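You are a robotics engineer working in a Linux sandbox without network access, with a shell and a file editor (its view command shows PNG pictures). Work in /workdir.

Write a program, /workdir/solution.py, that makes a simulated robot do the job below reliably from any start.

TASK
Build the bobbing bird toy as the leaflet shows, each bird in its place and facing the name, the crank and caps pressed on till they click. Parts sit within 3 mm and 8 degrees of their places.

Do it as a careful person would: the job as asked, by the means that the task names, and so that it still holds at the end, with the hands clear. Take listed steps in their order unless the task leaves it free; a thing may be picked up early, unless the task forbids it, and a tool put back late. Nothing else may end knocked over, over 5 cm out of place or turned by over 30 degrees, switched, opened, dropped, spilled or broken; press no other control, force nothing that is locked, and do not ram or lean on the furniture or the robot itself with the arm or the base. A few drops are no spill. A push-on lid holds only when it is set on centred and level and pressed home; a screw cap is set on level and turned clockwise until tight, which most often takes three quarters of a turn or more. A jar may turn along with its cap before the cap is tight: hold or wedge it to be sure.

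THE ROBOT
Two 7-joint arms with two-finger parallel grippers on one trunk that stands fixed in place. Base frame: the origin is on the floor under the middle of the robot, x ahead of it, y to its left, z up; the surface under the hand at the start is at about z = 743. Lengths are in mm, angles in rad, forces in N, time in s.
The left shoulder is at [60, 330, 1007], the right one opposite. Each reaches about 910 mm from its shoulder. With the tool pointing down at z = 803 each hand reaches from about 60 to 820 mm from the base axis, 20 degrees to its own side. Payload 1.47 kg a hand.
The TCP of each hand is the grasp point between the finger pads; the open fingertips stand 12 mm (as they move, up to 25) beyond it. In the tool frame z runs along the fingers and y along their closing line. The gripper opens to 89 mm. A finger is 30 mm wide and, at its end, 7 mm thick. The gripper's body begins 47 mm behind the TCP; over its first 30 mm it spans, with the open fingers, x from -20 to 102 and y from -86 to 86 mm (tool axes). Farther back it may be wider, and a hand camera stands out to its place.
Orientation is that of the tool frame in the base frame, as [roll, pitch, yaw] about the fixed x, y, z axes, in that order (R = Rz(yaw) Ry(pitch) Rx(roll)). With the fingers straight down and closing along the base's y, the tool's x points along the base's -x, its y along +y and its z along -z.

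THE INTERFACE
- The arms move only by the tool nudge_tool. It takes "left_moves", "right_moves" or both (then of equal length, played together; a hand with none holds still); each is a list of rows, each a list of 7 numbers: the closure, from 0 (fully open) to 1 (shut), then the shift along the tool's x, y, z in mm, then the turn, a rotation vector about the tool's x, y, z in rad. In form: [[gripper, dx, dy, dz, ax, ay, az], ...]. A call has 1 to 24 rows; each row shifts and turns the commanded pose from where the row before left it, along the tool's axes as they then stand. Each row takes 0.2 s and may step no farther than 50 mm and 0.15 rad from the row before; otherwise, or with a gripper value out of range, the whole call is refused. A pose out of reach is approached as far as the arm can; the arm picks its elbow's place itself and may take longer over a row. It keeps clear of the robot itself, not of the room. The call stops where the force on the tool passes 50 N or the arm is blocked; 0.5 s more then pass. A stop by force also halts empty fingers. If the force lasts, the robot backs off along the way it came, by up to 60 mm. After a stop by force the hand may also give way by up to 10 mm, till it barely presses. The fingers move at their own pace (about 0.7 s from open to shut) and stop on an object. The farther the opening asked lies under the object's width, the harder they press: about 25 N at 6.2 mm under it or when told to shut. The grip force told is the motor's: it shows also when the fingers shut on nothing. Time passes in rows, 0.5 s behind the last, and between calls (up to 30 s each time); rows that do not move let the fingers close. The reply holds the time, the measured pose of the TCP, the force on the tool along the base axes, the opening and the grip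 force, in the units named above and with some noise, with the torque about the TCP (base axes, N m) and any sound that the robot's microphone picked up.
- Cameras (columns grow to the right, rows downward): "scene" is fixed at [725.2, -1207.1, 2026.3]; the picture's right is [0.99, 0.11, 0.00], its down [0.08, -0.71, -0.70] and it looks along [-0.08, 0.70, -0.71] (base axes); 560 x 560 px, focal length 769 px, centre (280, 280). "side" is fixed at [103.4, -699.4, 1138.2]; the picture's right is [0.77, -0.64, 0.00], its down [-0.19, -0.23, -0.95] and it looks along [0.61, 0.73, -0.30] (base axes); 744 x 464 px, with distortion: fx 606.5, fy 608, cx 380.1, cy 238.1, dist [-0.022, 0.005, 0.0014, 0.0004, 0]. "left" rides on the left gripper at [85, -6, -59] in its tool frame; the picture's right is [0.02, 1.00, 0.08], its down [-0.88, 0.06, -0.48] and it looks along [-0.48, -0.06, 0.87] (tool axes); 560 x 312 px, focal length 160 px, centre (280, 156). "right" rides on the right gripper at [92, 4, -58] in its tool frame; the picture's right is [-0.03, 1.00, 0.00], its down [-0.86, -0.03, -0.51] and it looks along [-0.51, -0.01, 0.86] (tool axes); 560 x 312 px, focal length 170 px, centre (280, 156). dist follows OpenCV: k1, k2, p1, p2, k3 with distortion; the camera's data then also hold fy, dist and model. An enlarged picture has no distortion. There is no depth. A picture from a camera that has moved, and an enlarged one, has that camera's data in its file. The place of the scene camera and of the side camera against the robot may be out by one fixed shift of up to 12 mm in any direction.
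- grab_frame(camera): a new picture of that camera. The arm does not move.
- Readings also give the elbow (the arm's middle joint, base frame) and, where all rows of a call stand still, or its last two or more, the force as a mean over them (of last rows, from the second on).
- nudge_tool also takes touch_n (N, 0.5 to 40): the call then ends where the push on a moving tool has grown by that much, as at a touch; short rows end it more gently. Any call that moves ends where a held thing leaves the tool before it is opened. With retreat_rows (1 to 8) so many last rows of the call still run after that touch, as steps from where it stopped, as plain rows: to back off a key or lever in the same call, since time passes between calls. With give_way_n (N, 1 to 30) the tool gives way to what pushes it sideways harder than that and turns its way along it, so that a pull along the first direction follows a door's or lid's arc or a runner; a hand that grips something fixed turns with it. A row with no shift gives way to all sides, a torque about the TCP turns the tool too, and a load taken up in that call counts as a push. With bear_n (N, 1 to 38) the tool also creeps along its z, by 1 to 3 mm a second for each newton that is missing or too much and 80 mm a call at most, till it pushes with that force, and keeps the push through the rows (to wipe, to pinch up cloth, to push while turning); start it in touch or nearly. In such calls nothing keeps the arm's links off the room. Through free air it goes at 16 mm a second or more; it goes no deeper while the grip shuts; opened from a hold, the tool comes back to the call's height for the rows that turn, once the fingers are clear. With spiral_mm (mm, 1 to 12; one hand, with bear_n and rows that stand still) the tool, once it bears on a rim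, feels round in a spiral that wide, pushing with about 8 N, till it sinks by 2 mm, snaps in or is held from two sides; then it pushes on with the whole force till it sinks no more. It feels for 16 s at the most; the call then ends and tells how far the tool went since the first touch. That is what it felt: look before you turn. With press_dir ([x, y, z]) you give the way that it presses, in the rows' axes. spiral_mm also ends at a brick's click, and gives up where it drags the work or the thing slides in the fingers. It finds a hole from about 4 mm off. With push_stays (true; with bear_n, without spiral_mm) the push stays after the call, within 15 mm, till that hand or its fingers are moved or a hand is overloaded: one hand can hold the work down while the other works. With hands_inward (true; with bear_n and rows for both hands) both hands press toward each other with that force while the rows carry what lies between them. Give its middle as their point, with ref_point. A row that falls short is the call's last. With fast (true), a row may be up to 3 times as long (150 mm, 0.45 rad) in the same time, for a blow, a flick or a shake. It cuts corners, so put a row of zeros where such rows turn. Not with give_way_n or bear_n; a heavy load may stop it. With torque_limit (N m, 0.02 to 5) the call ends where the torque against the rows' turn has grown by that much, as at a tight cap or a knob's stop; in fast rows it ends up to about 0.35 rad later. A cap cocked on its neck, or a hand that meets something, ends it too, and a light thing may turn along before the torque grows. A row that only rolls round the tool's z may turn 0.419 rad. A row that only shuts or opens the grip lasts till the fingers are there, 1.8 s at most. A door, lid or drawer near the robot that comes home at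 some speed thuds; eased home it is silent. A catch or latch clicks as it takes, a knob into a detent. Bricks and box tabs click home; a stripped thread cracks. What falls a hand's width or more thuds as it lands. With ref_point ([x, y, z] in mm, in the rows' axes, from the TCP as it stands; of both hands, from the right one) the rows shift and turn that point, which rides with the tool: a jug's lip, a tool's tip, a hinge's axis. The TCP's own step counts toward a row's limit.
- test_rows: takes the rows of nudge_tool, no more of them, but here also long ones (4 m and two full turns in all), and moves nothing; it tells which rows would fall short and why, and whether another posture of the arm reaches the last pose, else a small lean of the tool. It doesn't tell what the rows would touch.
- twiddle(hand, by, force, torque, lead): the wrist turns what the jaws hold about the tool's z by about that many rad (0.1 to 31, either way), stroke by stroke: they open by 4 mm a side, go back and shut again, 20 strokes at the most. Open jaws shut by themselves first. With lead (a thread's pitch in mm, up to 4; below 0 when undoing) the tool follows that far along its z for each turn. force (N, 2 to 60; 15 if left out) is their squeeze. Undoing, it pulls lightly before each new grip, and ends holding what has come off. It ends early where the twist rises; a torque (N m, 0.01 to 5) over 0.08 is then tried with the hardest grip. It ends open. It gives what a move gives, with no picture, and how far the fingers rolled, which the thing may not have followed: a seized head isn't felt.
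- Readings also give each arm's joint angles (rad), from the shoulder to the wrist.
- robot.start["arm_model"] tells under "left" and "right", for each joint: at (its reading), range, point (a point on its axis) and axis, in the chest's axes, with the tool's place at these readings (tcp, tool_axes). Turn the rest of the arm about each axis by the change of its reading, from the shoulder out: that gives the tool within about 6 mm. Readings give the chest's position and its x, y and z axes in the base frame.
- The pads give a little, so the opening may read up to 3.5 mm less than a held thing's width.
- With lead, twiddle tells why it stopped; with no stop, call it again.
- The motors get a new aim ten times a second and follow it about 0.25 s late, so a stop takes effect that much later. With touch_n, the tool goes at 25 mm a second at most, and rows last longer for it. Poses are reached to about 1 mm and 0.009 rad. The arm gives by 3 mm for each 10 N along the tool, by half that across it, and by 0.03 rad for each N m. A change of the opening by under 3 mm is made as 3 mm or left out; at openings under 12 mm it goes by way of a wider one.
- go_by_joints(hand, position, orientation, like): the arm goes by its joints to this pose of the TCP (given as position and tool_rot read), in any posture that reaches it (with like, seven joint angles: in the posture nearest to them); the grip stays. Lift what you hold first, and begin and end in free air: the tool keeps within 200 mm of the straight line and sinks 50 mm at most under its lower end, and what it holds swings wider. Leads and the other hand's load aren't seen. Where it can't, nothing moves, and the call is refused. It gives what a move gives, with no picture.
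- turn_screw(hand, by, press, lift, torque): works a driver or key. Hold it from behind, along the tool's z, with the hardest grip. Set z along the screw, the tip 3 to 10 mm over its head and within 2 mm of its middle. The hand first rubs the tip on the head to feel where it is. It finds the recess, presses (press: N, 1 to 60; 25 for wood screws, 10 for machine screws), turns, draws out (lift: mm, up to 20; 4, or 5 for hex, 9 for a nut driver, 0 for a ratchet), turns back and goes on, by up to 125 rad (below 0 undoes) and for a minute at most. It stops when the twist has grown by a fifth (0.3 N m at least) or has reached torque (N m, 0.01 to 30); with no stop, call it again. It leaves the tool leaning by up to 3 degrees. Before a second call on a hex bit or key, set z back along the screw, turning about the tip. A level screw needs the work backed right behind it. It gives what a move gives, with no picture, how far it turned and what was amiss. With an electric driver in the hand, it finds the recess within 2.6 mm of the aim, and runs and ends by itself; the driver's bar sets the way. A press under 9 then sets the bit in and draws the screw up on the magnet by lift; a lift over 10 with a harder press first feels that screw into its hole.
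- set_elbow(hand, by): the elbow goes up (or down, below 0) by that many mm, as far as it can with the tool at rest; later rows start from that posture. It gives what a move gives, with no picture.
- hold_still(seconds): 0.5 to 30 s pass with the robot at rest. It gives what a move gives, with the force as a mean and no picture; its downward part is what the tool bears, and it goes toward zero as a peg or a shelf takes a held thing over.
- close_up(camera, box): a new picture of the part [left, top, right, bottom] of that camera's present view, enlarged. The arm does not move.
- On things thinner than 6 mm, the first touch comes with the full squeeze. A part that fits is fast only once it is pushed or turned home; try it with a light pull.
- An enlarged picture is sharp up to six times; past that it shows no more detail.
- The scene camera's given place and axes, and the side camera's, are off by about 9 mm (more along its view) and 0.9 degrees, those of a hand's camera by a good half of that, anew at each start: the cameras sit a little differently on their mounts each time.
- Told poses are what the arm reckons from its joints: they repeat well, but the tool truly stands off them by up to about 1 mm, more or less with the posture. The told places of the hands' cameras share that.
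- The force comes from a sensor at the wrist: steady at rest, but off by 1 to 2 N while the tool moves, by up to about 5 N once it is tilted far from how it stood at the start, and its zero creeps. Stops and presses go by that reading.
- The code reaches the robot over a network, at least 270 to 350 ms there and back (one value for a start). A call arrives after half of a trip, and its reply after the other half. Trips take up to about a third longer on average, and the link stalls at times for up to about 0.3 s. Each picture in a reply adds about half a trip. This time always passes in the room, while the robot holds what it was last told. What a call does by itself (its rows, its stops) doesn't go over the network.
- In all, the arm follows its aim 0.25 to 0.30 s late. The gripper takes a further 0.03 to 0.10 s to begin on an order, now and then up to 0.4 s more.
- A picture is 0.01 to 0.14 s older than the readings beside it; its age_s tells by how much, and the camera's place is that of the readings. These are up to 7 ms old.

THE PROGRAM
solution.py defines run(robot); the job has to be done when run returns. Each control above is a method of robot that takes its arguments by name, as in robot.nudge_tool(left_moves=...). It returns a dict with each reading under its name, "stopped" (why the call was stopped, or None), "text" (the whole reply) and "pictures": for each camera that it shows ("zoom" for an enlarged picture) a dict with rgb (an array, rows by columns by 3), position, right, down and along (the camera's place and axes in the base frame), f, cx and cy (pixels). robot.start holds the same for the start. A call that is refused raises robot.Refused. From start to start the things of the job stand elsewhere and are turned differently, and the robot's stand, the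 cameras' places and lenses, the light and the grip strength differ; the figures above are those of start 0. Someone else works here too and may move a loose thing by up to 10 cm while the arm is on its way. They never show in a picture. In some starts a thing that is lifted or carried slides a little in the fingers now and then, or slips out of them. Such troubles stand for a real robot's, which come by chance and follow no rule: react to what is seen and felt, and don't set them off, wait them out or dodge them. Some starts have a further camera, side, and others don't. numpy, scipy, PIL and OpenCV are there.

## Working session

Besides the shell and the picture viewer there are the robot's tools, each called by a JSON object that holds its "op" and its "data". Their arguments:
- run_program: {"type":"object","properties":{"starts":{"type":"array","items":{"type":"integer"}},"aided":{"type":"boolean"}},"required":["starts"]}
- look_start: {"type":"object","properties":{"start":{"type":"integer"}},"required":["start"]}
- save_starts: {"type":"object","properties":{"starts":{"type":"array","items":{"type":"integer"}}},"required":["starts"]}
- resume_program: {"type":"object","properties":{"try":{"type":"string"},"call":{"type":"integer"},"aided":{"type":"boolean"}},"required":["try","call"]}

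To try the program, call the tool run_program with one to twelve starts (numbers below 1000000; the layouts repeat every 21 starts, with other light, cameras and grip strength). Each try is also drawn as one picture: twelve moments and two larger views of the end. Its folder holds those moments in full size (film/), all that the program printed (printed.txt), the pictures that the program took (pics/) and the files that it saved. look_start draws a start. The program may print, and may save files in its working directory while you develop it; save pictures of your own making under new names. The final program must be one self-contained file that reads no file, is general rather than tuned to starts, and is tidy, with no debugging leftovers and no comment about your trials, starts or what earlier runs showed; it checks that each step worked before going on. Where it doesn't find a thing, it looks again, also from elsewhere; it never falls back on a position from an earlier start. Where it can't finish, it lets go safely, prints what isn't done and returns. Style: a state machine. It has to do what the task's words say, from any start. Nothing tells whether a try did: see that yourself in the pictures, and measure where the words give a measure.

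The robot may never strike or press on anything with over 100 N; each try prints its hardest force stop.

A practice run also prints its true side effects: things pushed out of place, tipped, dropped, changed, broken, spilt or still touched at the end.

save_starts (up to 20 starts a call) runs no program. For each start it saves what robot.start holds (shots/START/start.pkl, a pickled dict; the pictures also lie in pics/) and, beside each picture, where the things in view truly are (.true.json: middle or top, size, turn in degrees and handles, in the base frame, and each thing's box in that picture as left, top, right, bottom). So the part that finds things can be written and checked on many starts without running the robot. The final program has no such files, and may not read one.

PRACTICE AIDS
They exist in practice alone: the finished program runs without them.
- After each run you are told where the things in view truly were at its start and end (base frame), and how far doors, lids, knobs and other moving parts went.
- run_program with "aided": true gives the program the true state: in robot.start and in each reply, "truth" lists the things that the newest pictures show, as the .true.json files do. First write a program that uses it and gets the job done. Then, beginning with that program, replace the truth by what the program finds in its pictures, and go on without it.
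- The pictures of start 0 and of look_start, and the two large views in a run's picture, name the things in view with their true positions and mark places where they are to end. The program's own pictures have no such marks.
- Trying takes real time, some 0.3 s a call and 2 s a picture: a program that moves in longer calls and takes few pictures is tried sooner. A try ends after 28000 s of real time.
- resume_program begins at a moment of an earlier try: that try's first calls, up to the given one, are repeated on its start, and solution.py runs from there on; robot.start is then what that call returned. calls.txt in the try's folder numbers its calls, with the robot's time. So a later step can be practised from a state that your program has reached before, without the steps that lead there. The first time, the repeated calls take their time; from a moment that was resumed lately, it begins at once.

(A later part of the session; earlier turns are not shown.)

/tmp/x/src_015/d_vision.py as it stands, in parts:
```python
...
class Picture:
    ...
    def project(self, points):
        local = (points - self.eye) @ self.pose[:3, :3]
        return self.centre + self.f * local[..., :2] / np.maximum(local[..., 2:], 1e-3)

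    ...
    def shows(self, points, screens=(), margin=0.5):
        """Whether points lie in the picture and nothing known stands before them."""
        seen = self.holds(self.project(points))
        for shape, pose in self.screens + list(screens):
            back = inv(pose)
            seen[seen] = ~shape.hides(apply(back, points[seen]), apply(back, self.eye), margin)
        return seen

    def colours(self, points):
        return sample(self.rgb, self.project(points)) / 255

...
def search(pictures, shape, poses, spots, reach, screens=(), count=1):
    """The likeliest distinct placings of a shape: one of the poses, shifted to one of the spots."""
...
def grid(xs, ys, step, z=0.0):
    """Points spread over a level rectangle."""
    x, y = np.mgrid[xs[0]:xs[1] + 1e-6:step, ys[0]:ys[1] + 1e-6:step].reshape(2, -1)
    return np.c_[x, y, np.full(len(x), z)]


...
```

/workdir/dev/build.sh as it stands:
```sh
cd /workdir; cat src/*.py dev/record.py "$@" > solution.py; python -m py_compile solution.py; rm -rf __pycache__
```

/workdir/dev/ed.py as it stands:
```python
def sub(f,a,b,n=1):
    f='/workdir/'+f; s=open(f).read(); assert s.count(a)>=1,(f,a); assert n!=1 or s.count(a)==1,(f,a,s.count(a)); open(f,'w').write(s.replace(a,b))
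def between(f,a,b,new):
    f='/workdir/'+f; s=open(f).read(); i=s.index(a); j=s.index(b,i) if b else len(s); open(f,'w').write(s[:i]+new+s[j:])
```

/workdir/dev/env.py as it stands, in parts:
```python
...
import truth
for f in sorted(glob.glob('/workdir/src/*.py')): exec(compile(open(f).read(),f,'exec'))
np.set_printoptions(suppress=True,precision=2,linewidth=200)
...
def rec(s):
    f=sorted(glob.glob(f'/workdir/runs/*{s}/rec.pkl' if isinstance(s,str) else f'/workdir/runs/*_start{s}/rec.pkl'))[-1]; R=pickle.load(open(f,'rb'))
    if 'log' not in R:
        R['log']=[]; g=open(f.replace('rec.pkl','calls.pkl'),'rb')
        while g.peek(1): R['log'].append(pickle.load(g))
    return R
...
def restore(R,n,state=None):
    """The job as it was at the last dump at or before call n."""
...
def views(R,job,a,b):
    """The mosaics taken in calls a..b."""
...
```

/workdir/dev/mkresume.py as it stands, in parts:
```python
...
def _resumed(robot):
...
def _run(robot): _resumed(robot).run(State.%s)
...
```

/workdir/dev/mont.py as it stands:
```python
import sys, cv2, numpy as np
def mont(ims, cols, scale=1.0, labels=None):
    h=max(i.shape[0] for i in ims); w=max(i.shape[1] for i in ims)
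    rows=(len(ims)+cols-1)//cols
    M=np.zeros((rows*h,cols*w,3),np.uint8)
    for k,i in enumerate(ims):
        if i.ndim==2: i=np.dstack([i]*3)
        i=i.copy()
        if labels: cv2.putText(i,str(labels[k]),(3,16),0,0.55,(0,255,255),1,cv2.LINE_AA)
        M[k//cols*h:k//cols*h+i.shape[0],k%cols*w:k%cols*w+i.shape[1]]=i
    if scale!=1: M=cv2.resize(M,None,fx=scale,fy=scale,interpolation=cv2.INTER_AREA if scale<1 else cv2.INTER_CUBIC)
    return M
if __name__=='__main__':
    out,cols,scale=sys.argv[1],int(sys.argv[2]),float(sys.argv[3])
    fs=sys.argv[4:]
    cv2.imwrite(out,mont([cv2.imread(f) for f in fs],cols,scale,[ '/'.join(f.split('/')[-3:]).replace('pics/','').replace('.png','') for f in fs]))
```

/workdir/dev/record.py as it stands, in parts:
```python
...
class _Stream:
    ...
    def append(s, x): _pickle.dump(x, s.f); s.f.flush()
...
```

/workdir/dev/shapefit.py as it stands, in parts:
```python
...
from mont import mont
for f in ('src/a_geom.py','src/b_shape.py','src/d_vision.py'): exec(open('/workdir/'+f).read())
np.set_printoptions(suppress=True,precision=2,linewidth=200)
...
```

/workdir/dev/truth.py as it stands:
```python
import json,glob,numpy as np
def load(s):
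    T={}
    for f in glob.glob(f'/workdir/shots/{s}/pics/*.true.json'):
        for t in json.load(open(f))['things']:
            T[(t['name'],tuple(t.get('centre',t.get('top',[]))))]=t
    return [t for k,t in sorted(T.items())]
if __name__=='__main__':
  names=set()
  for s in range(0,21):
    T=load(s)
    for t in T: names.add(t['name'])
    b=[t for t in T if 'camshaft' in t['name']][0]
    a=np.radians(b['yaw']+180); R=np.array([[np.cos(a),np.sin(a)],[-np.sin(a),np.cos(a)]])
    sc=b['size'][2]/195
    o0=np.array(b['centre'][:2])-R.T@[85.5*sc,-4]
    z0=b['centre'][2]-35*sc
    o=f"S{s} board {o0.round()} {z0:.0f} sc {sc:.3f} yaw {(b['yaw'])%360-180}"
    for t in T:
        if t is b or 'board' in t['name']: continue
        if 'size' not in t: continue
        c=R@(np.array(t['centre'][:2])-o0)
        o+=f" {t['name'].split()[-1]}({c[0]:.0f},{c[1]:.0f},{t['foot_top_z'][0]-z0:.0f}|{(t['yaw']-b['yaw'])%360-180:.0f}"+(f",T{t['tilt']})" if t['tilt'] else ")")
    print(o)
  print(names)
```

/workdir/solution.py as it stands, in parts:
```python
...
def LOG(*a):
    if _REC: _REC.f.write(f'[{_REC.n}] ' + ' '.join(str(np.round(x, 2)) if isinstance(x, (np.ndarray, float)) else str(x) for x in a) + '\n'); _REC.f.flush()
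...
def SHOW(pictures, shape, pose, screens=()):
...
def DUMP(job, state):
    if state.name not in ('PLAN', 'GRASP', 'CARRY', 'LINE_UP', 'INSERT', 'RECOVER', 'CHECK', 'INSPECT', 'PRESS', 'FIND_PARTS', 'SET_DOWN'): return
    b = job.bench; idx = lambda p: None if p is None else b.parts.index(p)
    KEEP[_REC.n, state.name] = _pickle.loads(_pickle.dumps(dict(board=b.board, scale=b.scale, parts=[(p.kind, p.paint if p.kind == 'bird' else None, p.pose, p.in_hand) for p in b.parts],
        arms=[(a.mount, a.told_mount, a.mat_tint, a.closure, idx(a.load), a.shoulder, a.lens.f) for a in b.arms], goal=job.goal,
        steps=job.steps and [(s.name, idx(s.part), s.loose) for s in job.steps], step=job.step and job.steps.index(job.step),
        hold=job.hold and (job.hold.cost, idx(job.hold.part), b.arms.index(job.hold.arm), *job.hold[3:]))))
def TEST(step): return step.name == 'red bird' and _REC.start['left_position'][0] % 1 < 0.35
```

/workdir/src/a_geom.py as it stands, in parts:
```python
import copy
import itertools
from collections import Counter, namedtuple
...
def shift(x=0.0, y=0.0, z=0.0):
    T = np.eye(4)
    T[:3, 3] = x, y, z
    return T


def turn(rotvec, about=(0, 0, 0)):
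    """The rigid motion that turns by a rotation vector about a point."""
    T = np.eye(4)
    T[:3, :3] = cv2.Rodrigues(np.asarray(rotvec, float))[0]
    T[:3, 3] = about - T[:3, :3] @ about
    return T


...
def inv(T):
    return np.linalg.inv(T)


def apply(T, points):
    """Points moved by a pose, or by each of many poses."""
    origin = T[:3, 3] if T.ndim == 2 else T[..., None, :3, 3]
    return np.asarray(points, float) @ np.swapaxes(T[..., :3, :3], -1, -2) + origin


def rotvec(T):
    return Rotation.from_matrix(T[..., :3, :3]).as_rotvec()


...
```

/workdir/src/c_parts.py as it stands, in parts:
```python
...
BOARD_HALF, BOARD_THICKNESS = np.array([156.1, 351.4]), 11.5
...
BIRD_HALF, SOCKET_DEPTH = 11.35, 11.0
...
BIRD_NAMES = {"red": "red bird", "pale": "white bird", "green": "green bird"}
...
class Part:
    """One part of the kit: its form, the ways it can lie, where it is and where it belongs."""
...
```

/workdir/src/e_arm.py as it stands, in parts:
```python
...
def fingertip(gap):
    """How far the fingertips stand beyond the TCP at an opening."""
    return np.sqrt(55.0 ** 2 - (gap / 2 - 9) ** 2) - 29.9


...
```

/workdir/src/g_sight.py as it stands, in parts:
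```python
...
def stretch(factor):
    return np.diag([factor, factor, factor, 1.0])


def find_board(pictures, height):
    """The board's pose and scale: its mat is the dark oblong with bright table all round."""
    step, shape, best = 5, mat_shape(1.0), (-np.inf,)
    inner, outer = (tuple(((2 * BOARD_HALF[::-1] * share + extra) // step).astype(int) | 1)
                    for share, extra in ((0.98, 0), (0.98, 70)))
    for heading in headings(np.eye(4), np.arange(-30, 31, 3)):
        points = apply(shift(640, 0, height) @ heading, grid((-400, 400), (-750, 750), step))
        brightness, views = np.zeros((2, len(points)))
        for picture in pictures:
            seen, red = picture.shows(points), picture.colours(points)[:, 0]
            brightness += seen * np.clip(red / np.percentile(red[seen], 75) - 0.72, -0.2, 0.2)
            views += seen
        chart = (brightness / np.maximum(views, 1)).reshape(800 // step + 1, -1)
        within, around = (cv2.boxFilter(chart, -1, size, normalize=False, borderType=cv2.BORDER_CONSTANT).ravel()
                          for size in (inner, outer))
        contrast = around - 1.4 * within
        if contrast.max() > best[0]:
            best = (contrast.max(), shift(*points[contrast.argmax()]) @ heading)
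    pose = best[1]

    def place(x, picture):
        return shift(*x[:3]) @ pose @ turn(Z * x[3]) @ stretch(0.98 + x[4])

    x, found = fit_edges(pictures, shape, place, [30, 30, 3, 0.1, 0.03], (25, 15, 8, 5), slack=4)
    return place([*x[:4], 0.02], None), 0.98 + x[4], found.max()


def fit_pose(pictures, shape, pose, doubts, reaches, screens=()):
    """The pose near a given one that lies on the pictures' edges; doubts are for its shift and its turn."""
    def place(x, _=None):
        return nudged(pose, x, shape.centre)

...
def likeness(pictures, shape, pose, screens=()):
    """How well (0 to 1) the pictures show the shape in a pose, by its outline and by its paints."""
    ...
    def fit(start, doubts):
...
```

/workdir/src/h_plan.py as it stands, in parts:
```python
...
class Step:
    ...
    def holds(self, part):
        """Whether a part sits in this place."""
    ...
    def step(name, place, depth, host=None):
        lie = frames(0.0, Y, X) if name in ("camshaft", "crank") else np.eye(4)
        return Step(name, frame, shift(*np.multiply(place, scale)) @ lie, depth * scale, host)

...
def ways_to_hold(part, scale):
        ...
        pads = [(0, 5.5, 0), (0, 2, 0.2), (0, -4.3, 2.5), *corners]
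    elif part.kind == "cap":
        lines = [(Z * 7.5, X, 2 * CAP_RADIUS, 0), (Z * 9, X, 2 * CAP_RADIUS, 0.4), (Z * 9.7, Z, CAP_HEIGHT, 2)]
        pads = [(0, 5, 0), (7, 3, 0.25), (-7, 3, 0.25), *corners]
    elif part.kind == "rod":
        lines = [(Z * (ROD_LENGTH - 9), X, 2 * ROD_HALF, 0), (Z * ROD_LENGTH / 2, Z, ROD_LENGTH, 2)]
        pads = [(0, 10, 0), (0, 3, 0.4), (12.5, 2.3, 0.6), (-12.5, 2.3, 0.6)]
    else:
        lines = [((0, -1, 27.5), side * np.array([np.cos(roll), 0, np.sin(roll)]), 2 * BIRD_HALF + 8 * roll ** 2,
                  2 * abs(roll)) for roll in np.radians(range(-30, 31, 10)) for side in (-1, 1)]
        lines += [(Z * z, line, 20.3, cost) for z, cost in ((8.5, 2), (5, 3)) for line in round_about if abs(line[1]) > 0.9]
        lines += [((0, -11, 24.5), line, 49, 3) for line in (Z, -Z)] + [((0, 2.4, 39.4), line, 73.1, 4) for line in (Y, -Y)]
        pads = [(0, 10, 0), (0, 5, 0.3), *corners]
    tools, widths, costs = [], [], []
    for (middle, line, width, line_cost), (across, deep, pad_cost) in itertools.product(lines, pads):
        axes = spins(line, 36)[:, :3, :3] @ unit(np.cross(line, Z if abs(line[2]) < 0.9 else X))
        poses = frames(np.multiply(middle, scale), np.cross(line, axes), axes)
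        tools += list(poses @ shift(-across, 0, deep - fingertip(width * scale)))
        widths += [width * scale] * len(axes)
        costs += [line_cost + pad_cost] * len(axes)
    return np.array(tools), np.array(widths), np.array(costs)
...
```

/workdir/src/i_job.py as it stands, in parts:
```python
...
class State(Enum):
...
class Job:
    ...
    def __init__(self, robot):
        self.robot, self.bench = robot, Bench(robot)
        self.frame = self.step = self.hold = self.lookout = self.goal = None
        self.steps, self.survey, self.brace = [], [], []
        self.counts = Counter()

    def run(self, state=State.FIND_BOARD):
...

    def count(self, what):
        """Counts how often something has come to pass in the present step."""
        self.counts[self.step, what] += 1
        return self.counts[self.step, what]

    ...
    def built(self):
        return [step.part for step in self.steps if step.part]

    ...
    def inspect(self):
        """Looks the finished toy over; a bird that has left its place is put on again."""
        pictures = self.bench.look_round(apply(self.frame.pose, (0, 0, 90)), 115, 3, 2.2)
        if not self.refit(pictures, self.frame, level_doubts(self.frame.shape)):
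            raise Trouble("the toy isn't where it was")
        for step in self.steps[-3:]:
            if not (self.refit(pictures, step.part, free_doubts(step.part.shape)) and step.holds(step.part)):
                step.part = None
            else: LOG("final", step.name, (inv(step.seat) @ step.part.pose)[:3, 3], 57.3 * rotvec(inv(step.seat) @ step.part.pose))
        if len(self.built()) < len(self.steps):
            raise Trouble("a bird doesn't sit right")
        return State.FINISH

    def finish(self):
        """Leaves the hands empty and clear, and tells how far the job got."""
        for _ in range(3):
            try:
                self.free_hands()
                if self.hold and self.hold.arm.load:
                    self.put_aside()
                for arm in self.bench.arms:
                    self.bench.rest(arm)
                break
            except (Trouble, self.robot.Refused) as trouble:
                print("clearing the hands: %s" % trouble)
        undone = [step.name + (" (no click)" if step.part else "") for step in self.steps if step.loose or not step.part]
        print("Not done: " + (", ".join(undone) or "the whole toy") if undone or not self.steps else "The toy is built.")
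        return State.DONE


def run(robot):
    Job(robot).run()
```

```bash
cd /workdir && cat > /tmp/s7.py <<'E'
exec(open('/workdir/dev/env.py').read())
rows=[]
for d in sorted(glob.glob('/workdir/runs/01[24567]_*')):
    try: K=pickle.load(open(d+'/rec.pkl','rb'))['keep']
    except Exception: continue
    keys=list(K)
    for a,b in zip(keys,keys[1:]):
        if a[1]=='GRASP' and b[1] in('CARRY','SET_DOWN'):
            h=K[a]['hold']; kind,paint,pose,_=K[a]['parts'][h[1]]
            if kind!='bird': continue
            g0=inv(pose)@h[3]; g1=inv(K[b]['parts'][h[1]][3])
            if abs(g0[0,1])<.8: continue
            r=lambda g:np.degrees(np.arctan(g[2,1]/g[0,1]))
            mid=apply(inv(g0),np.array([0,-1,27.5])*K[a]['scale'])
            rows.append((round(r(g0)),round(r(g1),1),os.path.basename(d),a[0],b[1],'up %.1f'%pose[2,2],'axis',g0[:3,2].round(2),'pad',round(mid[0]),round(fingertip(23)-mid[2])))
rows.sort(key=lambda r:r[:2]); z=[r[1] for r in rows if r[0]==0]; print(len(z),np.percentile(z,[0,5,50,95,100]))
for r in rows:
    if r[0] or abs(r[1])>2: print(*r)
E
python /tmp/s7.py
```

```text
85 [-1.   -0.56  0.    0.6   2.2 ]
-20 -19.6 017_start94 284 CARRY up 1.0 axis [-0.34  0.17 -0.93] pad 0 10
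-20 -17.6 014_start22 309 CARRY up 1.0 axis [-0.32  0.34 -0.88] pad 0 5
-10 -12.5 015_start36 403 CARRY up 1.0 axis [-0.17 -0.17 -0.97] pad 0 10
-10 -10.5 014_start29 267 CARRY up 1.0 axis [-0.17  0.   -0.98] pad 0 10
-10 -10.0 014_start29 245 CARRY up 1.0 axis [-0.17  0.17 -0.97] pad 0 10
-10 -4.6 016_start47 442 CARRY up 1.0 axis [-0.17  0.   -0.98] pad 11 4
-10 -3.2 016_start47 345 CARRY up 1.0 axis [-0.17 -0.   -0.98] pad 0 10
-10 3.6 017_start99 258 CARRY up 1.0 axis [-0.17 -0.17 -0.97] pad 0 10
-10 3.7 017_start89 246 CARRY up 1.0 axis [-0.17  0.   -0.98] pad 0 10
0 2.2 016_start40 444 CARRY up 1.0 axis [-0.   -0.17 -0.98] pad 0 10
10 2.2 014_start22 330 CARRY up 1.0 axis [ 0.16  0.34 -0.93] pad 0 5
10 8.9 017_start94 263 CARRY up 1.0 axis [ 0.16  0.34 -0.93] pad 11 4
10 9.9 016_start41 560 CARRY up 1.0 axis [ 0.17 -0.17 -0.97] pad 0 10
10 10.9 016_start39 348 CARRY up 1.0 axis [ 0.17  0.   -0.98] pad 0 5
```

```bash
cd /workdir && cat > /tmp/s8.py <<'E'
exec(open('/workdir/dev/env.py').read())
j=0
for d in sorted(glob.glob('/workdir/runs/017_*'))+sorted(glob.glob('/workdir/runs/016_*'))[3:6]:
    R=rec(os.path.basename(d)); k=[k for k in R['keep'] if k[1]=='FIND_PARTS'][0]
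    job=restore(R,k[0],'FIND_PARTS'); b=job.bench; P=[p for p in views(R,job,8,k[0])]
    sheet = b.board @ shift(BOARD_HALF[0] * b.scale + 25, 0, -BOARD_THICKNESS) @ turn(-Y * np.radians(58))
    G=grid((0,340),(-260,290),1); W=apply(sheet,G)
    p=max(P,key=lambda p:p.shows(W[::50]).mean())
    im=(p.colours(W)*p.holds(p.project(W))[:,None]).reshape(341,-1,3)[::-1,::-1,::-1]
    cv2.imwrite(f'/tmp/L{j:02d}.png',np.uint8(255*im**.8)); j+=1
E
python /tmp/s8.py;  python dev/mont.py v/q.png 3 1.1 /tmp/L??.png
```

```text
(no output)
```

View /workdir/v/q.png

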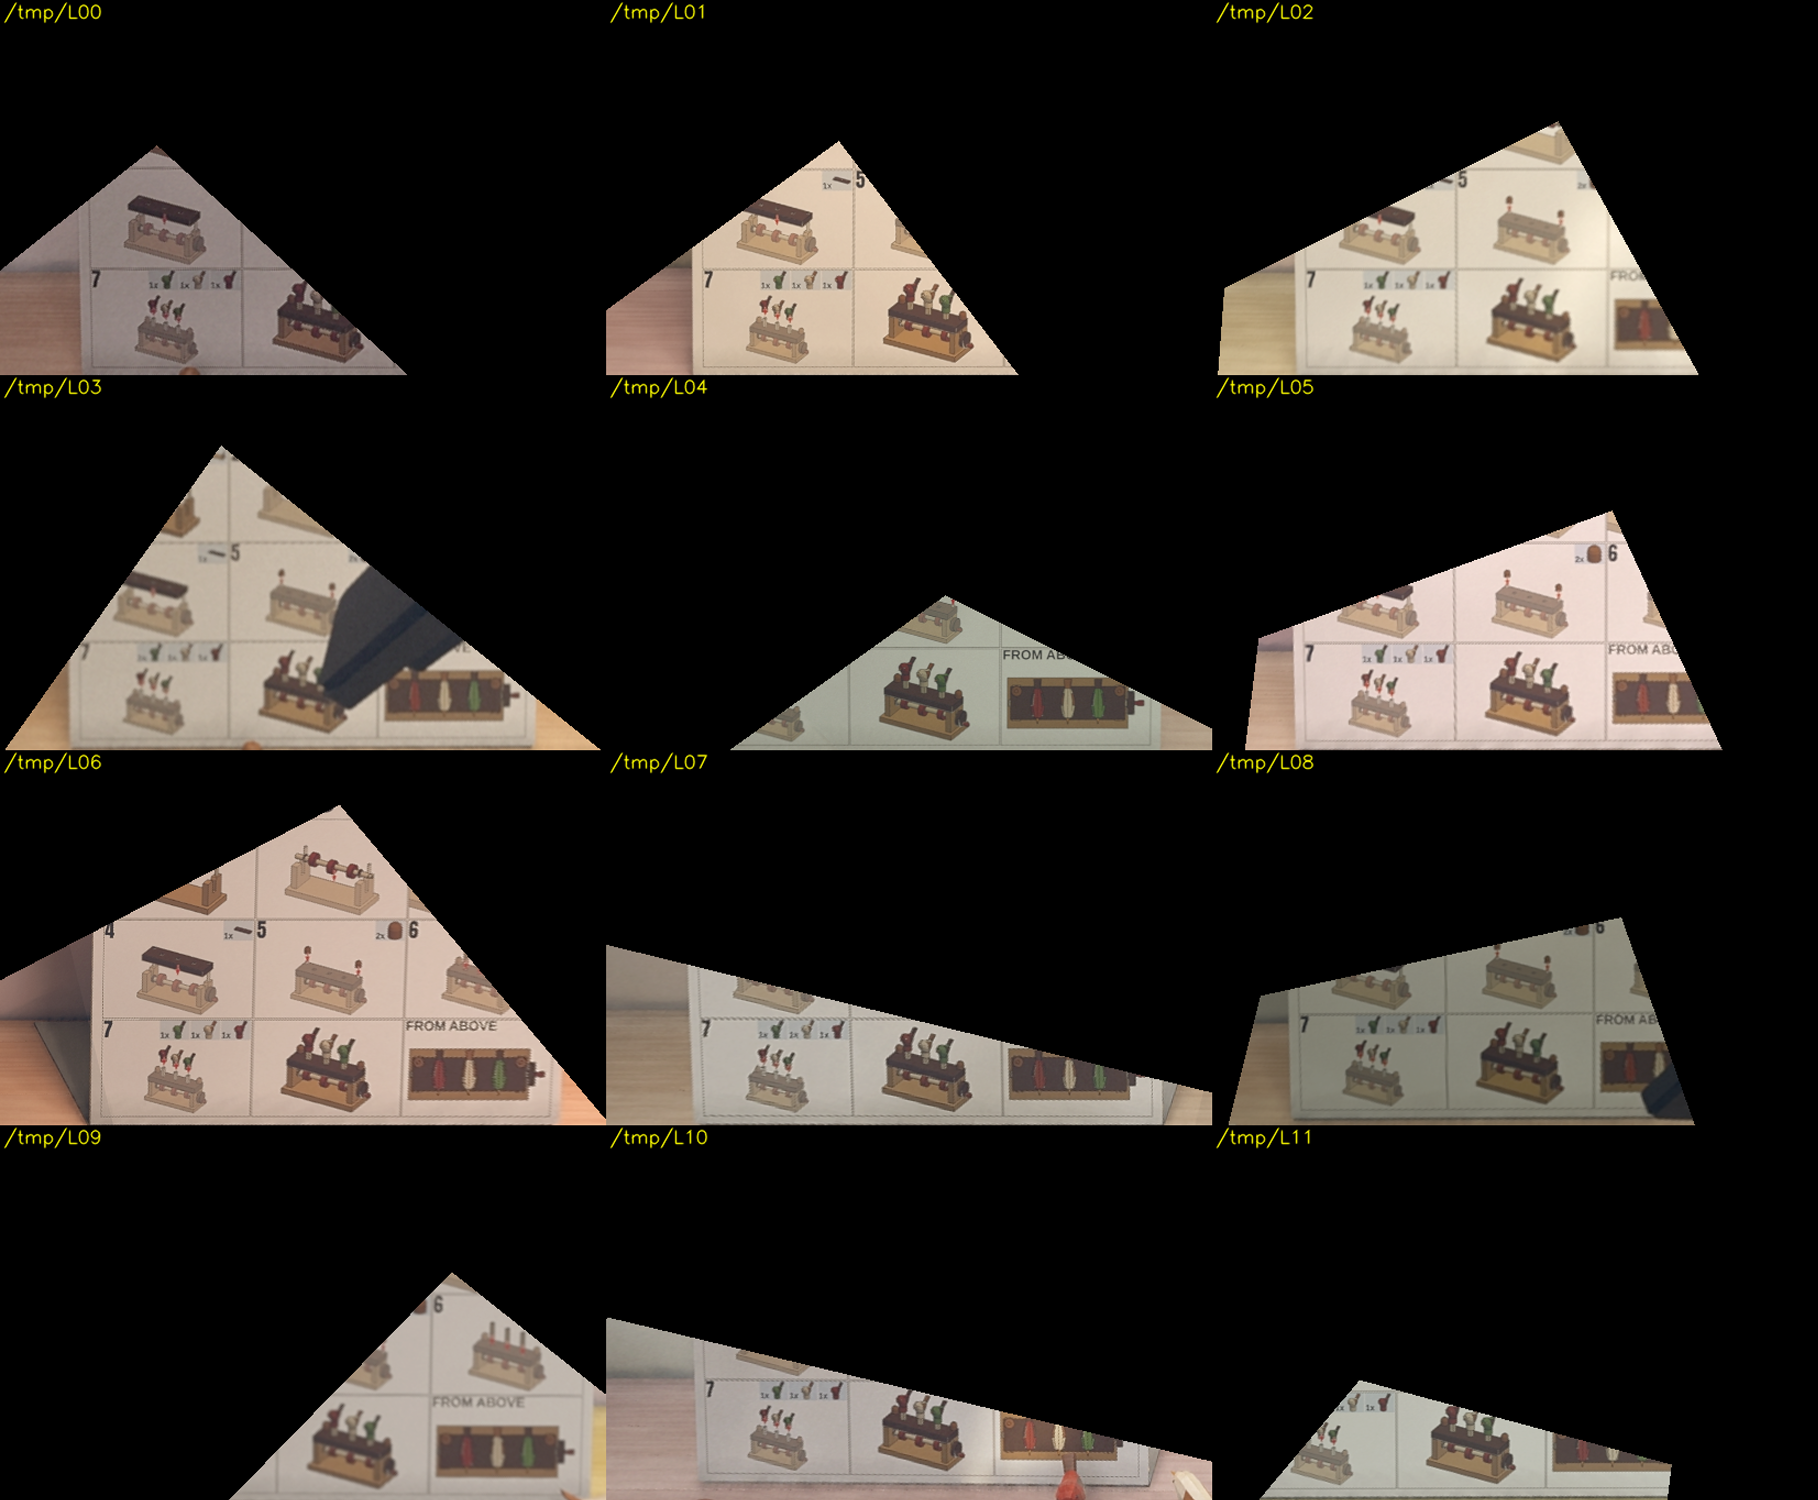

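```bash
cd /workdir && grep -H "TROUBLE" runs/01[01247]_*/log.txt | cut -c6-140; echo; awk 'length>120 && !/^ *(else: )?(LOG|SHOW|DUMP)\(/ {print FILENAME":"FNR": "$0}' src/*.py; cat dev/mkresume.py; python -m pyflakes --version; python -m pycodestyle --version
```

```text
010_start4/log.txt:[141] TROUBLE it isn't where it was
011_start28/log.txt:[267] TROUBLE the left hand was stopped: stopped (left hand): the held thing left the tool; the commanded pose is n
011_start28/log.txt:[374] TROUBLE the rod isn't where it should be
011_start28/log.txt:[414] TROUBLE the rod isn't where it should be
011_start28/log.txt:[500] TROUBLE the rod isn't where it should be
011_start31/log.txt:[63] TROUBLE the left hand was stopped: stopped (left hand): the held thing left the tool; the commanded pose is no
012_start0/log.txt:[78] TROUBLE the frame isn't where it should be
012_start0/log.txt:[101] TROUBLE it isn't seen in the fingers
012_start0/log.txt:[150] TROUBLE the frame isn't where it should be
012_start0/log.txt:[173] TROUBLE the frame isn't where it should be
012_start0/log.txt:[186] TROUBLE it can't be put there as it now sits in the fingers
012_start0/log.txt:[252] TROUBLE the crank isn't where it should be
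012_start0/log.txt:[514] TROUBLE it doesn't go in
012_start1/log.txt:[92] TROUBLE the frame isn't where it should be
012_start1/log.txt:[126] TROUBLE the frame isn't where it should be
012_start1/log.txt:[152] TROUBLE the frame isn't where it should be
012_start1/log.txt:[177] TROUBLE the frame isn't where it should be
012_start1/log.txt:[201] TROUBLE the frame isn't where it should be
012_start1/log.txt:[227] TROUBLE the frame isn't where it should be
012_start1/log.txt:[268] TROUBLE the frame isn't where it should be
012_start1/log.txt:[311] TROUBLE the frame isn't where it should be
012_start1/log.txt:[354] TROUBLE the frame isn't where it should be
012_start12/log.txt:[92] TROUBLE the frame isn't where it should be
012_start12/log.txt:[121] TROUBLE the frame isn't where it should be
012_start12/log.txt:[134] TROUBLE it can't be put there as it now sits in the fingers
012_start12/log.txt:[334] TROUBLE no hand can take the cap where it lies
012_start12/log.txt:[347] TROUBLE no hand can take the cap where it lies
012_start12/log.txt:[361] TROUBLE no hand can take the cap where it lies
012_start12/log.txt:[373] TROUBLE no hand can take the cap where it lies
012_start12/log.txt:[385] TROUBLE no hand can take the cap where it lies
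012_start12/log.txt:[397] TROUBLE no hand can take the cap where it lies
012_start12/log.txt:[409] TROUBLE no hand can take the cap where it lies
012_start12/log.txt:[421] TROUBLE no hand can take the cap where it lies
012_start12/log.txt:[433] TROUBLE no hand can take the cap where it lies
012_start14/log.txt:[84] TROUBLE the frame isn't where it should be
012_start14/log.txt:[110] TROUBLE the frame isn't where it should be
012_start14/log.txt:[136] TROUBLE the frame isn't where it should be
012_start14/log.txt:[162] TROUBLE the frame isn't where it should be
012_start14/log.txt:[188] TROUBLE the frame isn't where it should be
012_start14/log.txt:[214] TROUBLE the frame isn't where it should be
012_start14/log.txt:[262] TROUBLE the frame isn't where it should be
012_start14/log.txt:[290] TROUBLE the frame isn't where it should be
012_start14/log.txt:[320] TROUBLE the frame isn't where it should be
012_start23/log.txt:[82] TROUBLE the frame isn't where it should be
012_start23/log.txt:[107] TROUBLE the frame isn't where it should be
012_start23/log.txt:[131] TROUBLE the frame isn't where it should be
012_start23/log.txt:[155] TROUBLE the frame isn't where it should be
012_start23/log.txt:[178] TROUBLE the frame isn't where it should be
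012_start23/log.txt:[217] TROUBLE the frame isn't where it should be
012_start23/log.txt:[260] TROUBLE the frame isn't where it should be
012_start23/log.txt:[341] TROUBLE the frame isn't where it should be
012_start23/log.txt:[384] TROUBLE the frame isn't where it should be
014_start22/log.txt:[170] TROUBLE the left hand was stopped: stopped (left hand): the held thing left the tool; the commanded pose is n
014_start33/log.txt:[58] TROUBLE the fingers met something on their way down
014_start33/log.txt:[74] TROUBLE the fingers met something on their way down
014_start33/log.txt:[90] TROUBLE the fingers met something on their way down
014_start33/log.txt:[106] TROUBLE the fingers met something on their way down
014_start33/log.txt:[122] TROUBLE the fingers met something on their way down
014_start33/log.txt:[138] TROUBLE the fingers met something on their way down
014_start33/log.txt:[154] TROUBLE the fingers met something on their way down
014_start33/log.txt:[170] TROUBLE the fingers met something on their way down
014_start33/log.txt:[186] TROUBLE the fingers met something on their way down
017_start100/log.txt:[157] TROUBLE the fingers didn't close on it as they should
017_start99/log.txt:[262] TROUBLE it can't be put there as it now sits in the fingers

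src/c_parts.py:79:     body = [(-25.4, 38.97, 1.96, 2.0), (-23.95, 38.75, 5.6, 6.4), (-18.4, 37.87, 8.67, 10.0), (-11.9, 33.36, 10.7, 15.6),
src/d_vision.py:67:             layer = np.uint8(255 * clarity * np.clip(2.5 * (even * np.cos(angle) + odd * np.sin(angle)) / power - 1.2, 0, 1))
src/g_sight.py:154:             best = max(best, (likeness(pictures, shape, pose, screens) - (reaches[0] - 4) / 200, pose), key=lambda fit: fit[0])
src/h_plan.py:107:         lines += [(Z * z, line, 20.3, cost) for z, cost in ((8.5, 2), (5, 3)) for line in round_about if abs(line[1]) > 0.9]
src/h_plan.py:108:         lines += [((0, -11, 24.5), line, 49, 3) for line in (Z, -Z)] + [((0, 2.4, 39.4), line, 73.1, 4) for line in (Y, -Y)]
src/i_job.py:115:         kit = [Part(kind, scale) for kind in ("deck", "camshaft")] + [Part("bird", scale, paint) for paint in BIRD_NAMES]
src/i_job.py:573:         undone = [step.name + (" (no click)" if step.part else "") for step in self.steps if step.loose or not step.part]
src/i_job.py:574:         print("Not done: " + (", ".join(undone) or "the whole toy") if undone or not self.steps else "The toy is built.")
"""usage: mkresume.py RUN CALL STATE [extra.py]: builds solution.py that goes on from a dumped state."""
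import sys,base64,zlib,subprocess
exec(open('/workdir/dev/env.py').read())
R=rec(sys.argv[1]); n=int(sys.argv[2]); state=sys.argv[3]
key=[k for k in R['keep'] if k[0]<=n and state==k[1]][-1]; print(key)
st=dict(R['start']); st['pictures']={k:dict(v,rgb=np.zeros_like(np.asarray(v['rgb'],np.uint8))) for k,v in st['pictures'].items() if k in('left','right')}
blob=base64.b64encode(zlib.compress(pickle.dumps((st,R['keep'][key])))).decode()
code='''
import base64 as _b64, zlib as _zl
_ST, _K = _pickle.loads(_zl.decompress(_b64.b64decode("%s")))
def _resumed(robot):
    now = robot.start; robot.start = _ST; K = _K
    job = Job(robot); b = job.bench; b.set_board(K['board'], K['scale']); b.parts = []
    for kind, paint, pose, ih in K['parts']:
        p = Part(kind, b.scale, paint); p.pose, p.in_hand, p.taken = pose, ih, ih; b.parts.append(p)
    job.frame = b.parts[0]; P = lambda i: None if i is None else b.parts[i]
    for a, (m, tm, tint, cl, load, *_) in zip(b.arms, K['arms']):
        a.set_mount(m); a.mat_tint = tint; a.closure = cl; a.load = P(load); a.note(now); a.aim = a.pose
    names = {v: k for k, v in BIRD_NAMES.items()}
    job.steps = building_steps(job.frame, [names[s[0]] for s in K['steps'][-3:]], b.scale)
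    for s, (_, i, l) in zip(job.steps, K['steps']): s.part = P(i); s.loose = l
    job.step = None if K['step'] is None else job.steps[K['step']]
    if K['hold']:
        h = K['hold']; job.hold = Hold(h[0], P(h[1]), b.arms[h[2]], *h[3:]); job.lookout = job.hold.arm.pose
    job.goal = K['goal']
    return job
def _run(robot): _resumed(robot).run(State.%s)
'''%(blob,state)
os.makedirs('/tmp/x',exist_ok=True); open('/tmp/x/resume.py','w').write(code)
subprocess.run(['sh','/workdir/dev/build.sh','/tmp/x/resume.py',*sys.argv[4:]])
python3.13: No module named pyflakes
python3.13: No module named pycodestyle
```

```bash
cd /workdir && cat > /tmp/e1.py <<'E'
exec(open('/workdir/dev/ed.py').read())
sub('src/a_geom.py','import copy\n','''"""Builds the bobbing bird toy: camshaft, crank, deck, caps, rods and birds, in the leaflet's order.

Every part is found by fitting its outline to the hand cameras' pictures. A planner chooses a hand and a hold
that take the part to its seat, by way of a new grip or a cleared space where that is needed. Just before each
insertion the seat and the held part are measured by the same camera; the rest is done by feel, and the crank and
the caps are pressed till they click. Job, at the end of the file, is the state machine that leads through all this.

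Lengths are in mm, angles in rad, forces in N, and poses are 4 x 4 matrices.
"""
import copy
''')
sub('src/c_parts.py','''    body = [(-25.4, 38.97, 1.96, 2.0), (-23.95, 38.75, 5.6, 6.4), (-18.4, 37.87, 8.67, 10.0), (-11.9, 33.36, 10.7, 15.6),
            (-4.2, 28.4, 11.93, 17.38), (6.0, 26.36, 11.5, 12.8), (15.4, 26.2, 8.7, 10.06), (23.35, 30.37, 5.28, 4.34)]
''','''    body = [(-25.4, 38.97, 1.96, 2.0), (-23.95, 38.75, 5.6, 6.4), (-18.4, 37.87, 8.67, 10.0),
            (-11.9, 33.36, 10.7, 15.6), (-4.2, 28.4, 11.93, 17.38), (6.0, 26.36, 11.5, 12.8),
            (15.4, 26.2, 8.7, 10.06), (23.35, 30.37, 5.28, 4.34)]
''')
sub('src/d_vision.py','''            layer = np.uint8(255 * clarity * np.clip(2.5 * (even * np.cos(angle) + odd * np.sin(angle)) / power - 1.2, 0, 1))
''','''            aligned = (even * np.cos(angle) + odd * np.sin(angle)) / power
            layer = np.uint8(255 * clarity * np.clip(2.5 * aligned - 1.2, 0, 1))
''')
sub('src/g_sight.py','''            best = max(best, (likeness(pictures, shape, pose, screens) - (reaches[0] - 4) / 200, pose), key=lambda fit: fit[0])
''','''            score = likeness(pictures, shape, pose, screens) - (reaches[0] - 4) / 200
            best = max(best, (score, pose), key=lambda fit: fit[0])
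''')
between('src/h_plan.py','''        lines = [((0, -1, 27.5), side * np.array''','''        pads = [(0, 10, 0), (0, 5, 0.3), *corners]''','''        flanks = [((0, -1, 27.5), side * np.array([np.cos(roll), 0, np.sin(roll)]), 2 * BIRD_HALF + 8 * roll ** 2,
                   2 * abs(roll) ** 0.5) for roll in np.radians(range(-30, 31, 10)) for side in (-1, 1)]
        socket = [(Z * z, line, 20.3, cost) for z, cost in ((8.5, 2), (5, 3))
                  for line in round_about if abs(line[1]) > 0.9]
        head_to_foot = [((0, -11, 24.5), line, 49, 3) for line in (Z, -Z)]
        beak_to_tail = [((0, 2.4, 39.4), line, 73.1, 4) for line in (Y, -Y)]
        lines = flanks + socket + head_to_foot + beak_to_tail
''')
sub('src/i_job.py','''        kit = [Part(kind, scale) for kind in ("deck", "camshaft")] + [Part("bird", scale, paint) for paint in BIRD_NAMES]
        bench.parts = [self.frame, *kit] + [Part(kind, scale) for kind in ("crank", "rod", "rod", "rod", "cap", "cap")]
''','''        bench.parts = [self.frame, Part("deck", scale), Part("camshaft", scale)]
        bench.parts += [Part("bird", scale, paint) for paint in BIRD_NAMES]
        bench.parts += [Part(kind, scale) for kind in ("crank", "rod", "rod", "rod", "cap", "cap")]
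''')
between('src/i_job.py','''        undone = [step.name''','''        return State.DONE


def run''','''        undone = [step.name + " (no click)" for step in self.steps if step.part and step.loose]
        undone += [step.name for step in self.steps if not step.part] if self.steps else ["the whole toy"]
        print("Not done: " + ", ".join(undone) if undone else "The toy is built.")
''')
between('src/i_job.py','''        self.counts = Counter()
''','''    def count(self''','''        self.state, self.counts = State.FIND_BOARD, Counter()

    def run(self):
        while self.state is not State.DONE:
            LOG("==", self.state.name)
            DUMP(self, self.state)
            try:
                self.state = getattr(self, self.state.name.lower())()
            except (Trouble, self.robot.Refused, ValueError) as trouble:
                print("%s: %s" % (self.step.name if self.step else "looking", trouble))
                LOG("TROUBLE", _tb.format_exc() if isinstance(trouble, ValueError) else trouble)
                self.state = self.after_trouble()

    def after_trouble(self):
        """Tries again after a fresh look, or gives up when one step has gone wrong too often."""
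        if self.hold:
            self.hold.arm.mishaps.append(self.hold.arm.pose)
        if self.state is State.FINISH:
            return State.DONE
        if self.count("troubles") > (8 if self.steps else 3):
            return State.FINISH
        return State.RECOVER if self.steps else State.FIND_BOARD

''')
sub('src/i_job.py','''            else: LOG("final", step.name, (inv(step.seat) @ step.part.pose)[:3, 3], 57.3 * rotvec(inv(step.seat) @ step.part.pose))
''','''            LOG("final", step.name, *([(inv(step.seat) @ step.part.pose)[:3, 3], 57.3 * rotvec(inv(step.seat) @ step.part.pose)] if step.part else []))
''')
sub('dev/mkresume.py','def _run(robot): _resumed(robot).run(State.%s)','def _run(robot): job = _resumed(robot); job.state = State.%s; job.run()')
E
python /tmp/e1.py; cat > dev/final.py <<'E'
import glob,re,ast
text=''.join(open(f).read() for f in sorted(glob.glob('/workdir/src/*.py')))
text=''.join(l for l in text.splitlines(True) if not re.match(r'\s*(LOG|SHOW|DUMP)\(',l))
text=re.sub(r'\n+(# -{20,})',r'\n\n\n\1',text)
text=re.sub(r'\n{4,}','\n\n\n',text).rstrip()+'\n'
tree=ast.parse(text)
assert not re.search(r'\b(LOG|SHOW|DUMP|TEST|_REC|_tb|open)\(',text)
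for k,l in enumerate(text.splitlines(),1):
    if len(l)>120 or l!=l.rstrip(): print('line',k,l)
words=re.findall(r'[A-Za-z_]\w*',text)
names={n.name for n in ast.walk(tree) if isinstance(n,(ast.FunctionDef,ast.ClassDef))}|{n.id for n in ast.walk(tree) if isinstance(n,ast.Name) and isinstance(n.ctx,ast.Store)}|{n.attr for n in ast.walk(tree) if isinstance(n,ast.Attribute) and isinstance(n.ctx,ast.Store)}
loads={n.id for n in ast.walk(tree) if isinstance(n,ast.Name) and isinstance(n.ctx,ast.Load)}|{n.attr for n in ast.walk(tree) if isinstance(n,ast.Attribute) and isinstance(n.ctx,ast.Load)}
print('never read:',sorted(n for n in names-loads if n.upper() not in loads))
for f in ast.walk(tree):
    if isinstance(f,ast.FunctionDef):
        st={n.id for n in ast.walk(f) if isinstance(n,ast.Name) and isinstance(n.ctx,ast.Store)}|{a.arg for a in f.args.args}; ld={n.id for n in ast.walk(f) if isinstance(n,ast.Name) and isinstance(n.ctx,ast.Load)}
        if st-ld-{'_','self'}: print('unused in',f.name,st-ld-{'_','self'})
open('/workdir/solution.py','w').write(text); print(len(text.splitlines()),'lines')
E
python dev/final.py
```

```text
never read: ['_']
unused in place {'picture'}
2240 lines
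```

```bash
cd /workdir && cat > /tmp/e1.py <<'E'
exec(open('/workdir/dev/ed.py').read())
sub('src/g_sight.py','''    def place(x, picture):
        return shift(*x[:3]) @ pose @ turn(Z * x[3]) @ stretch(0.98 + x[4])''','''    def place(x, _=None):
        return shift(*x[:3]) @ pose @ turn(Z * x[3]) @ stretch(0.98 + x[4])''')
sub('src/g_sight.py','place([*x[:4], 0.02], None)','place([*x[:4], 0.02])')
E
python /tmp/e1.py; python dev/final.py; python -c "
import importlib.util as u,sys
sys.dont_write_bytecode=True
s=u.spec_from_file_location('s','solution.py'); m=u.module_from_spec(s); s.loader.exec_module(m); print(m.run)"; md5sum solution.py
```

```text
never read: ['_']
2240 lines
<function run at 0x7f6b5e79ea20>
813d6b561cfb50d6704d1db1f123bd40  solution.py
```

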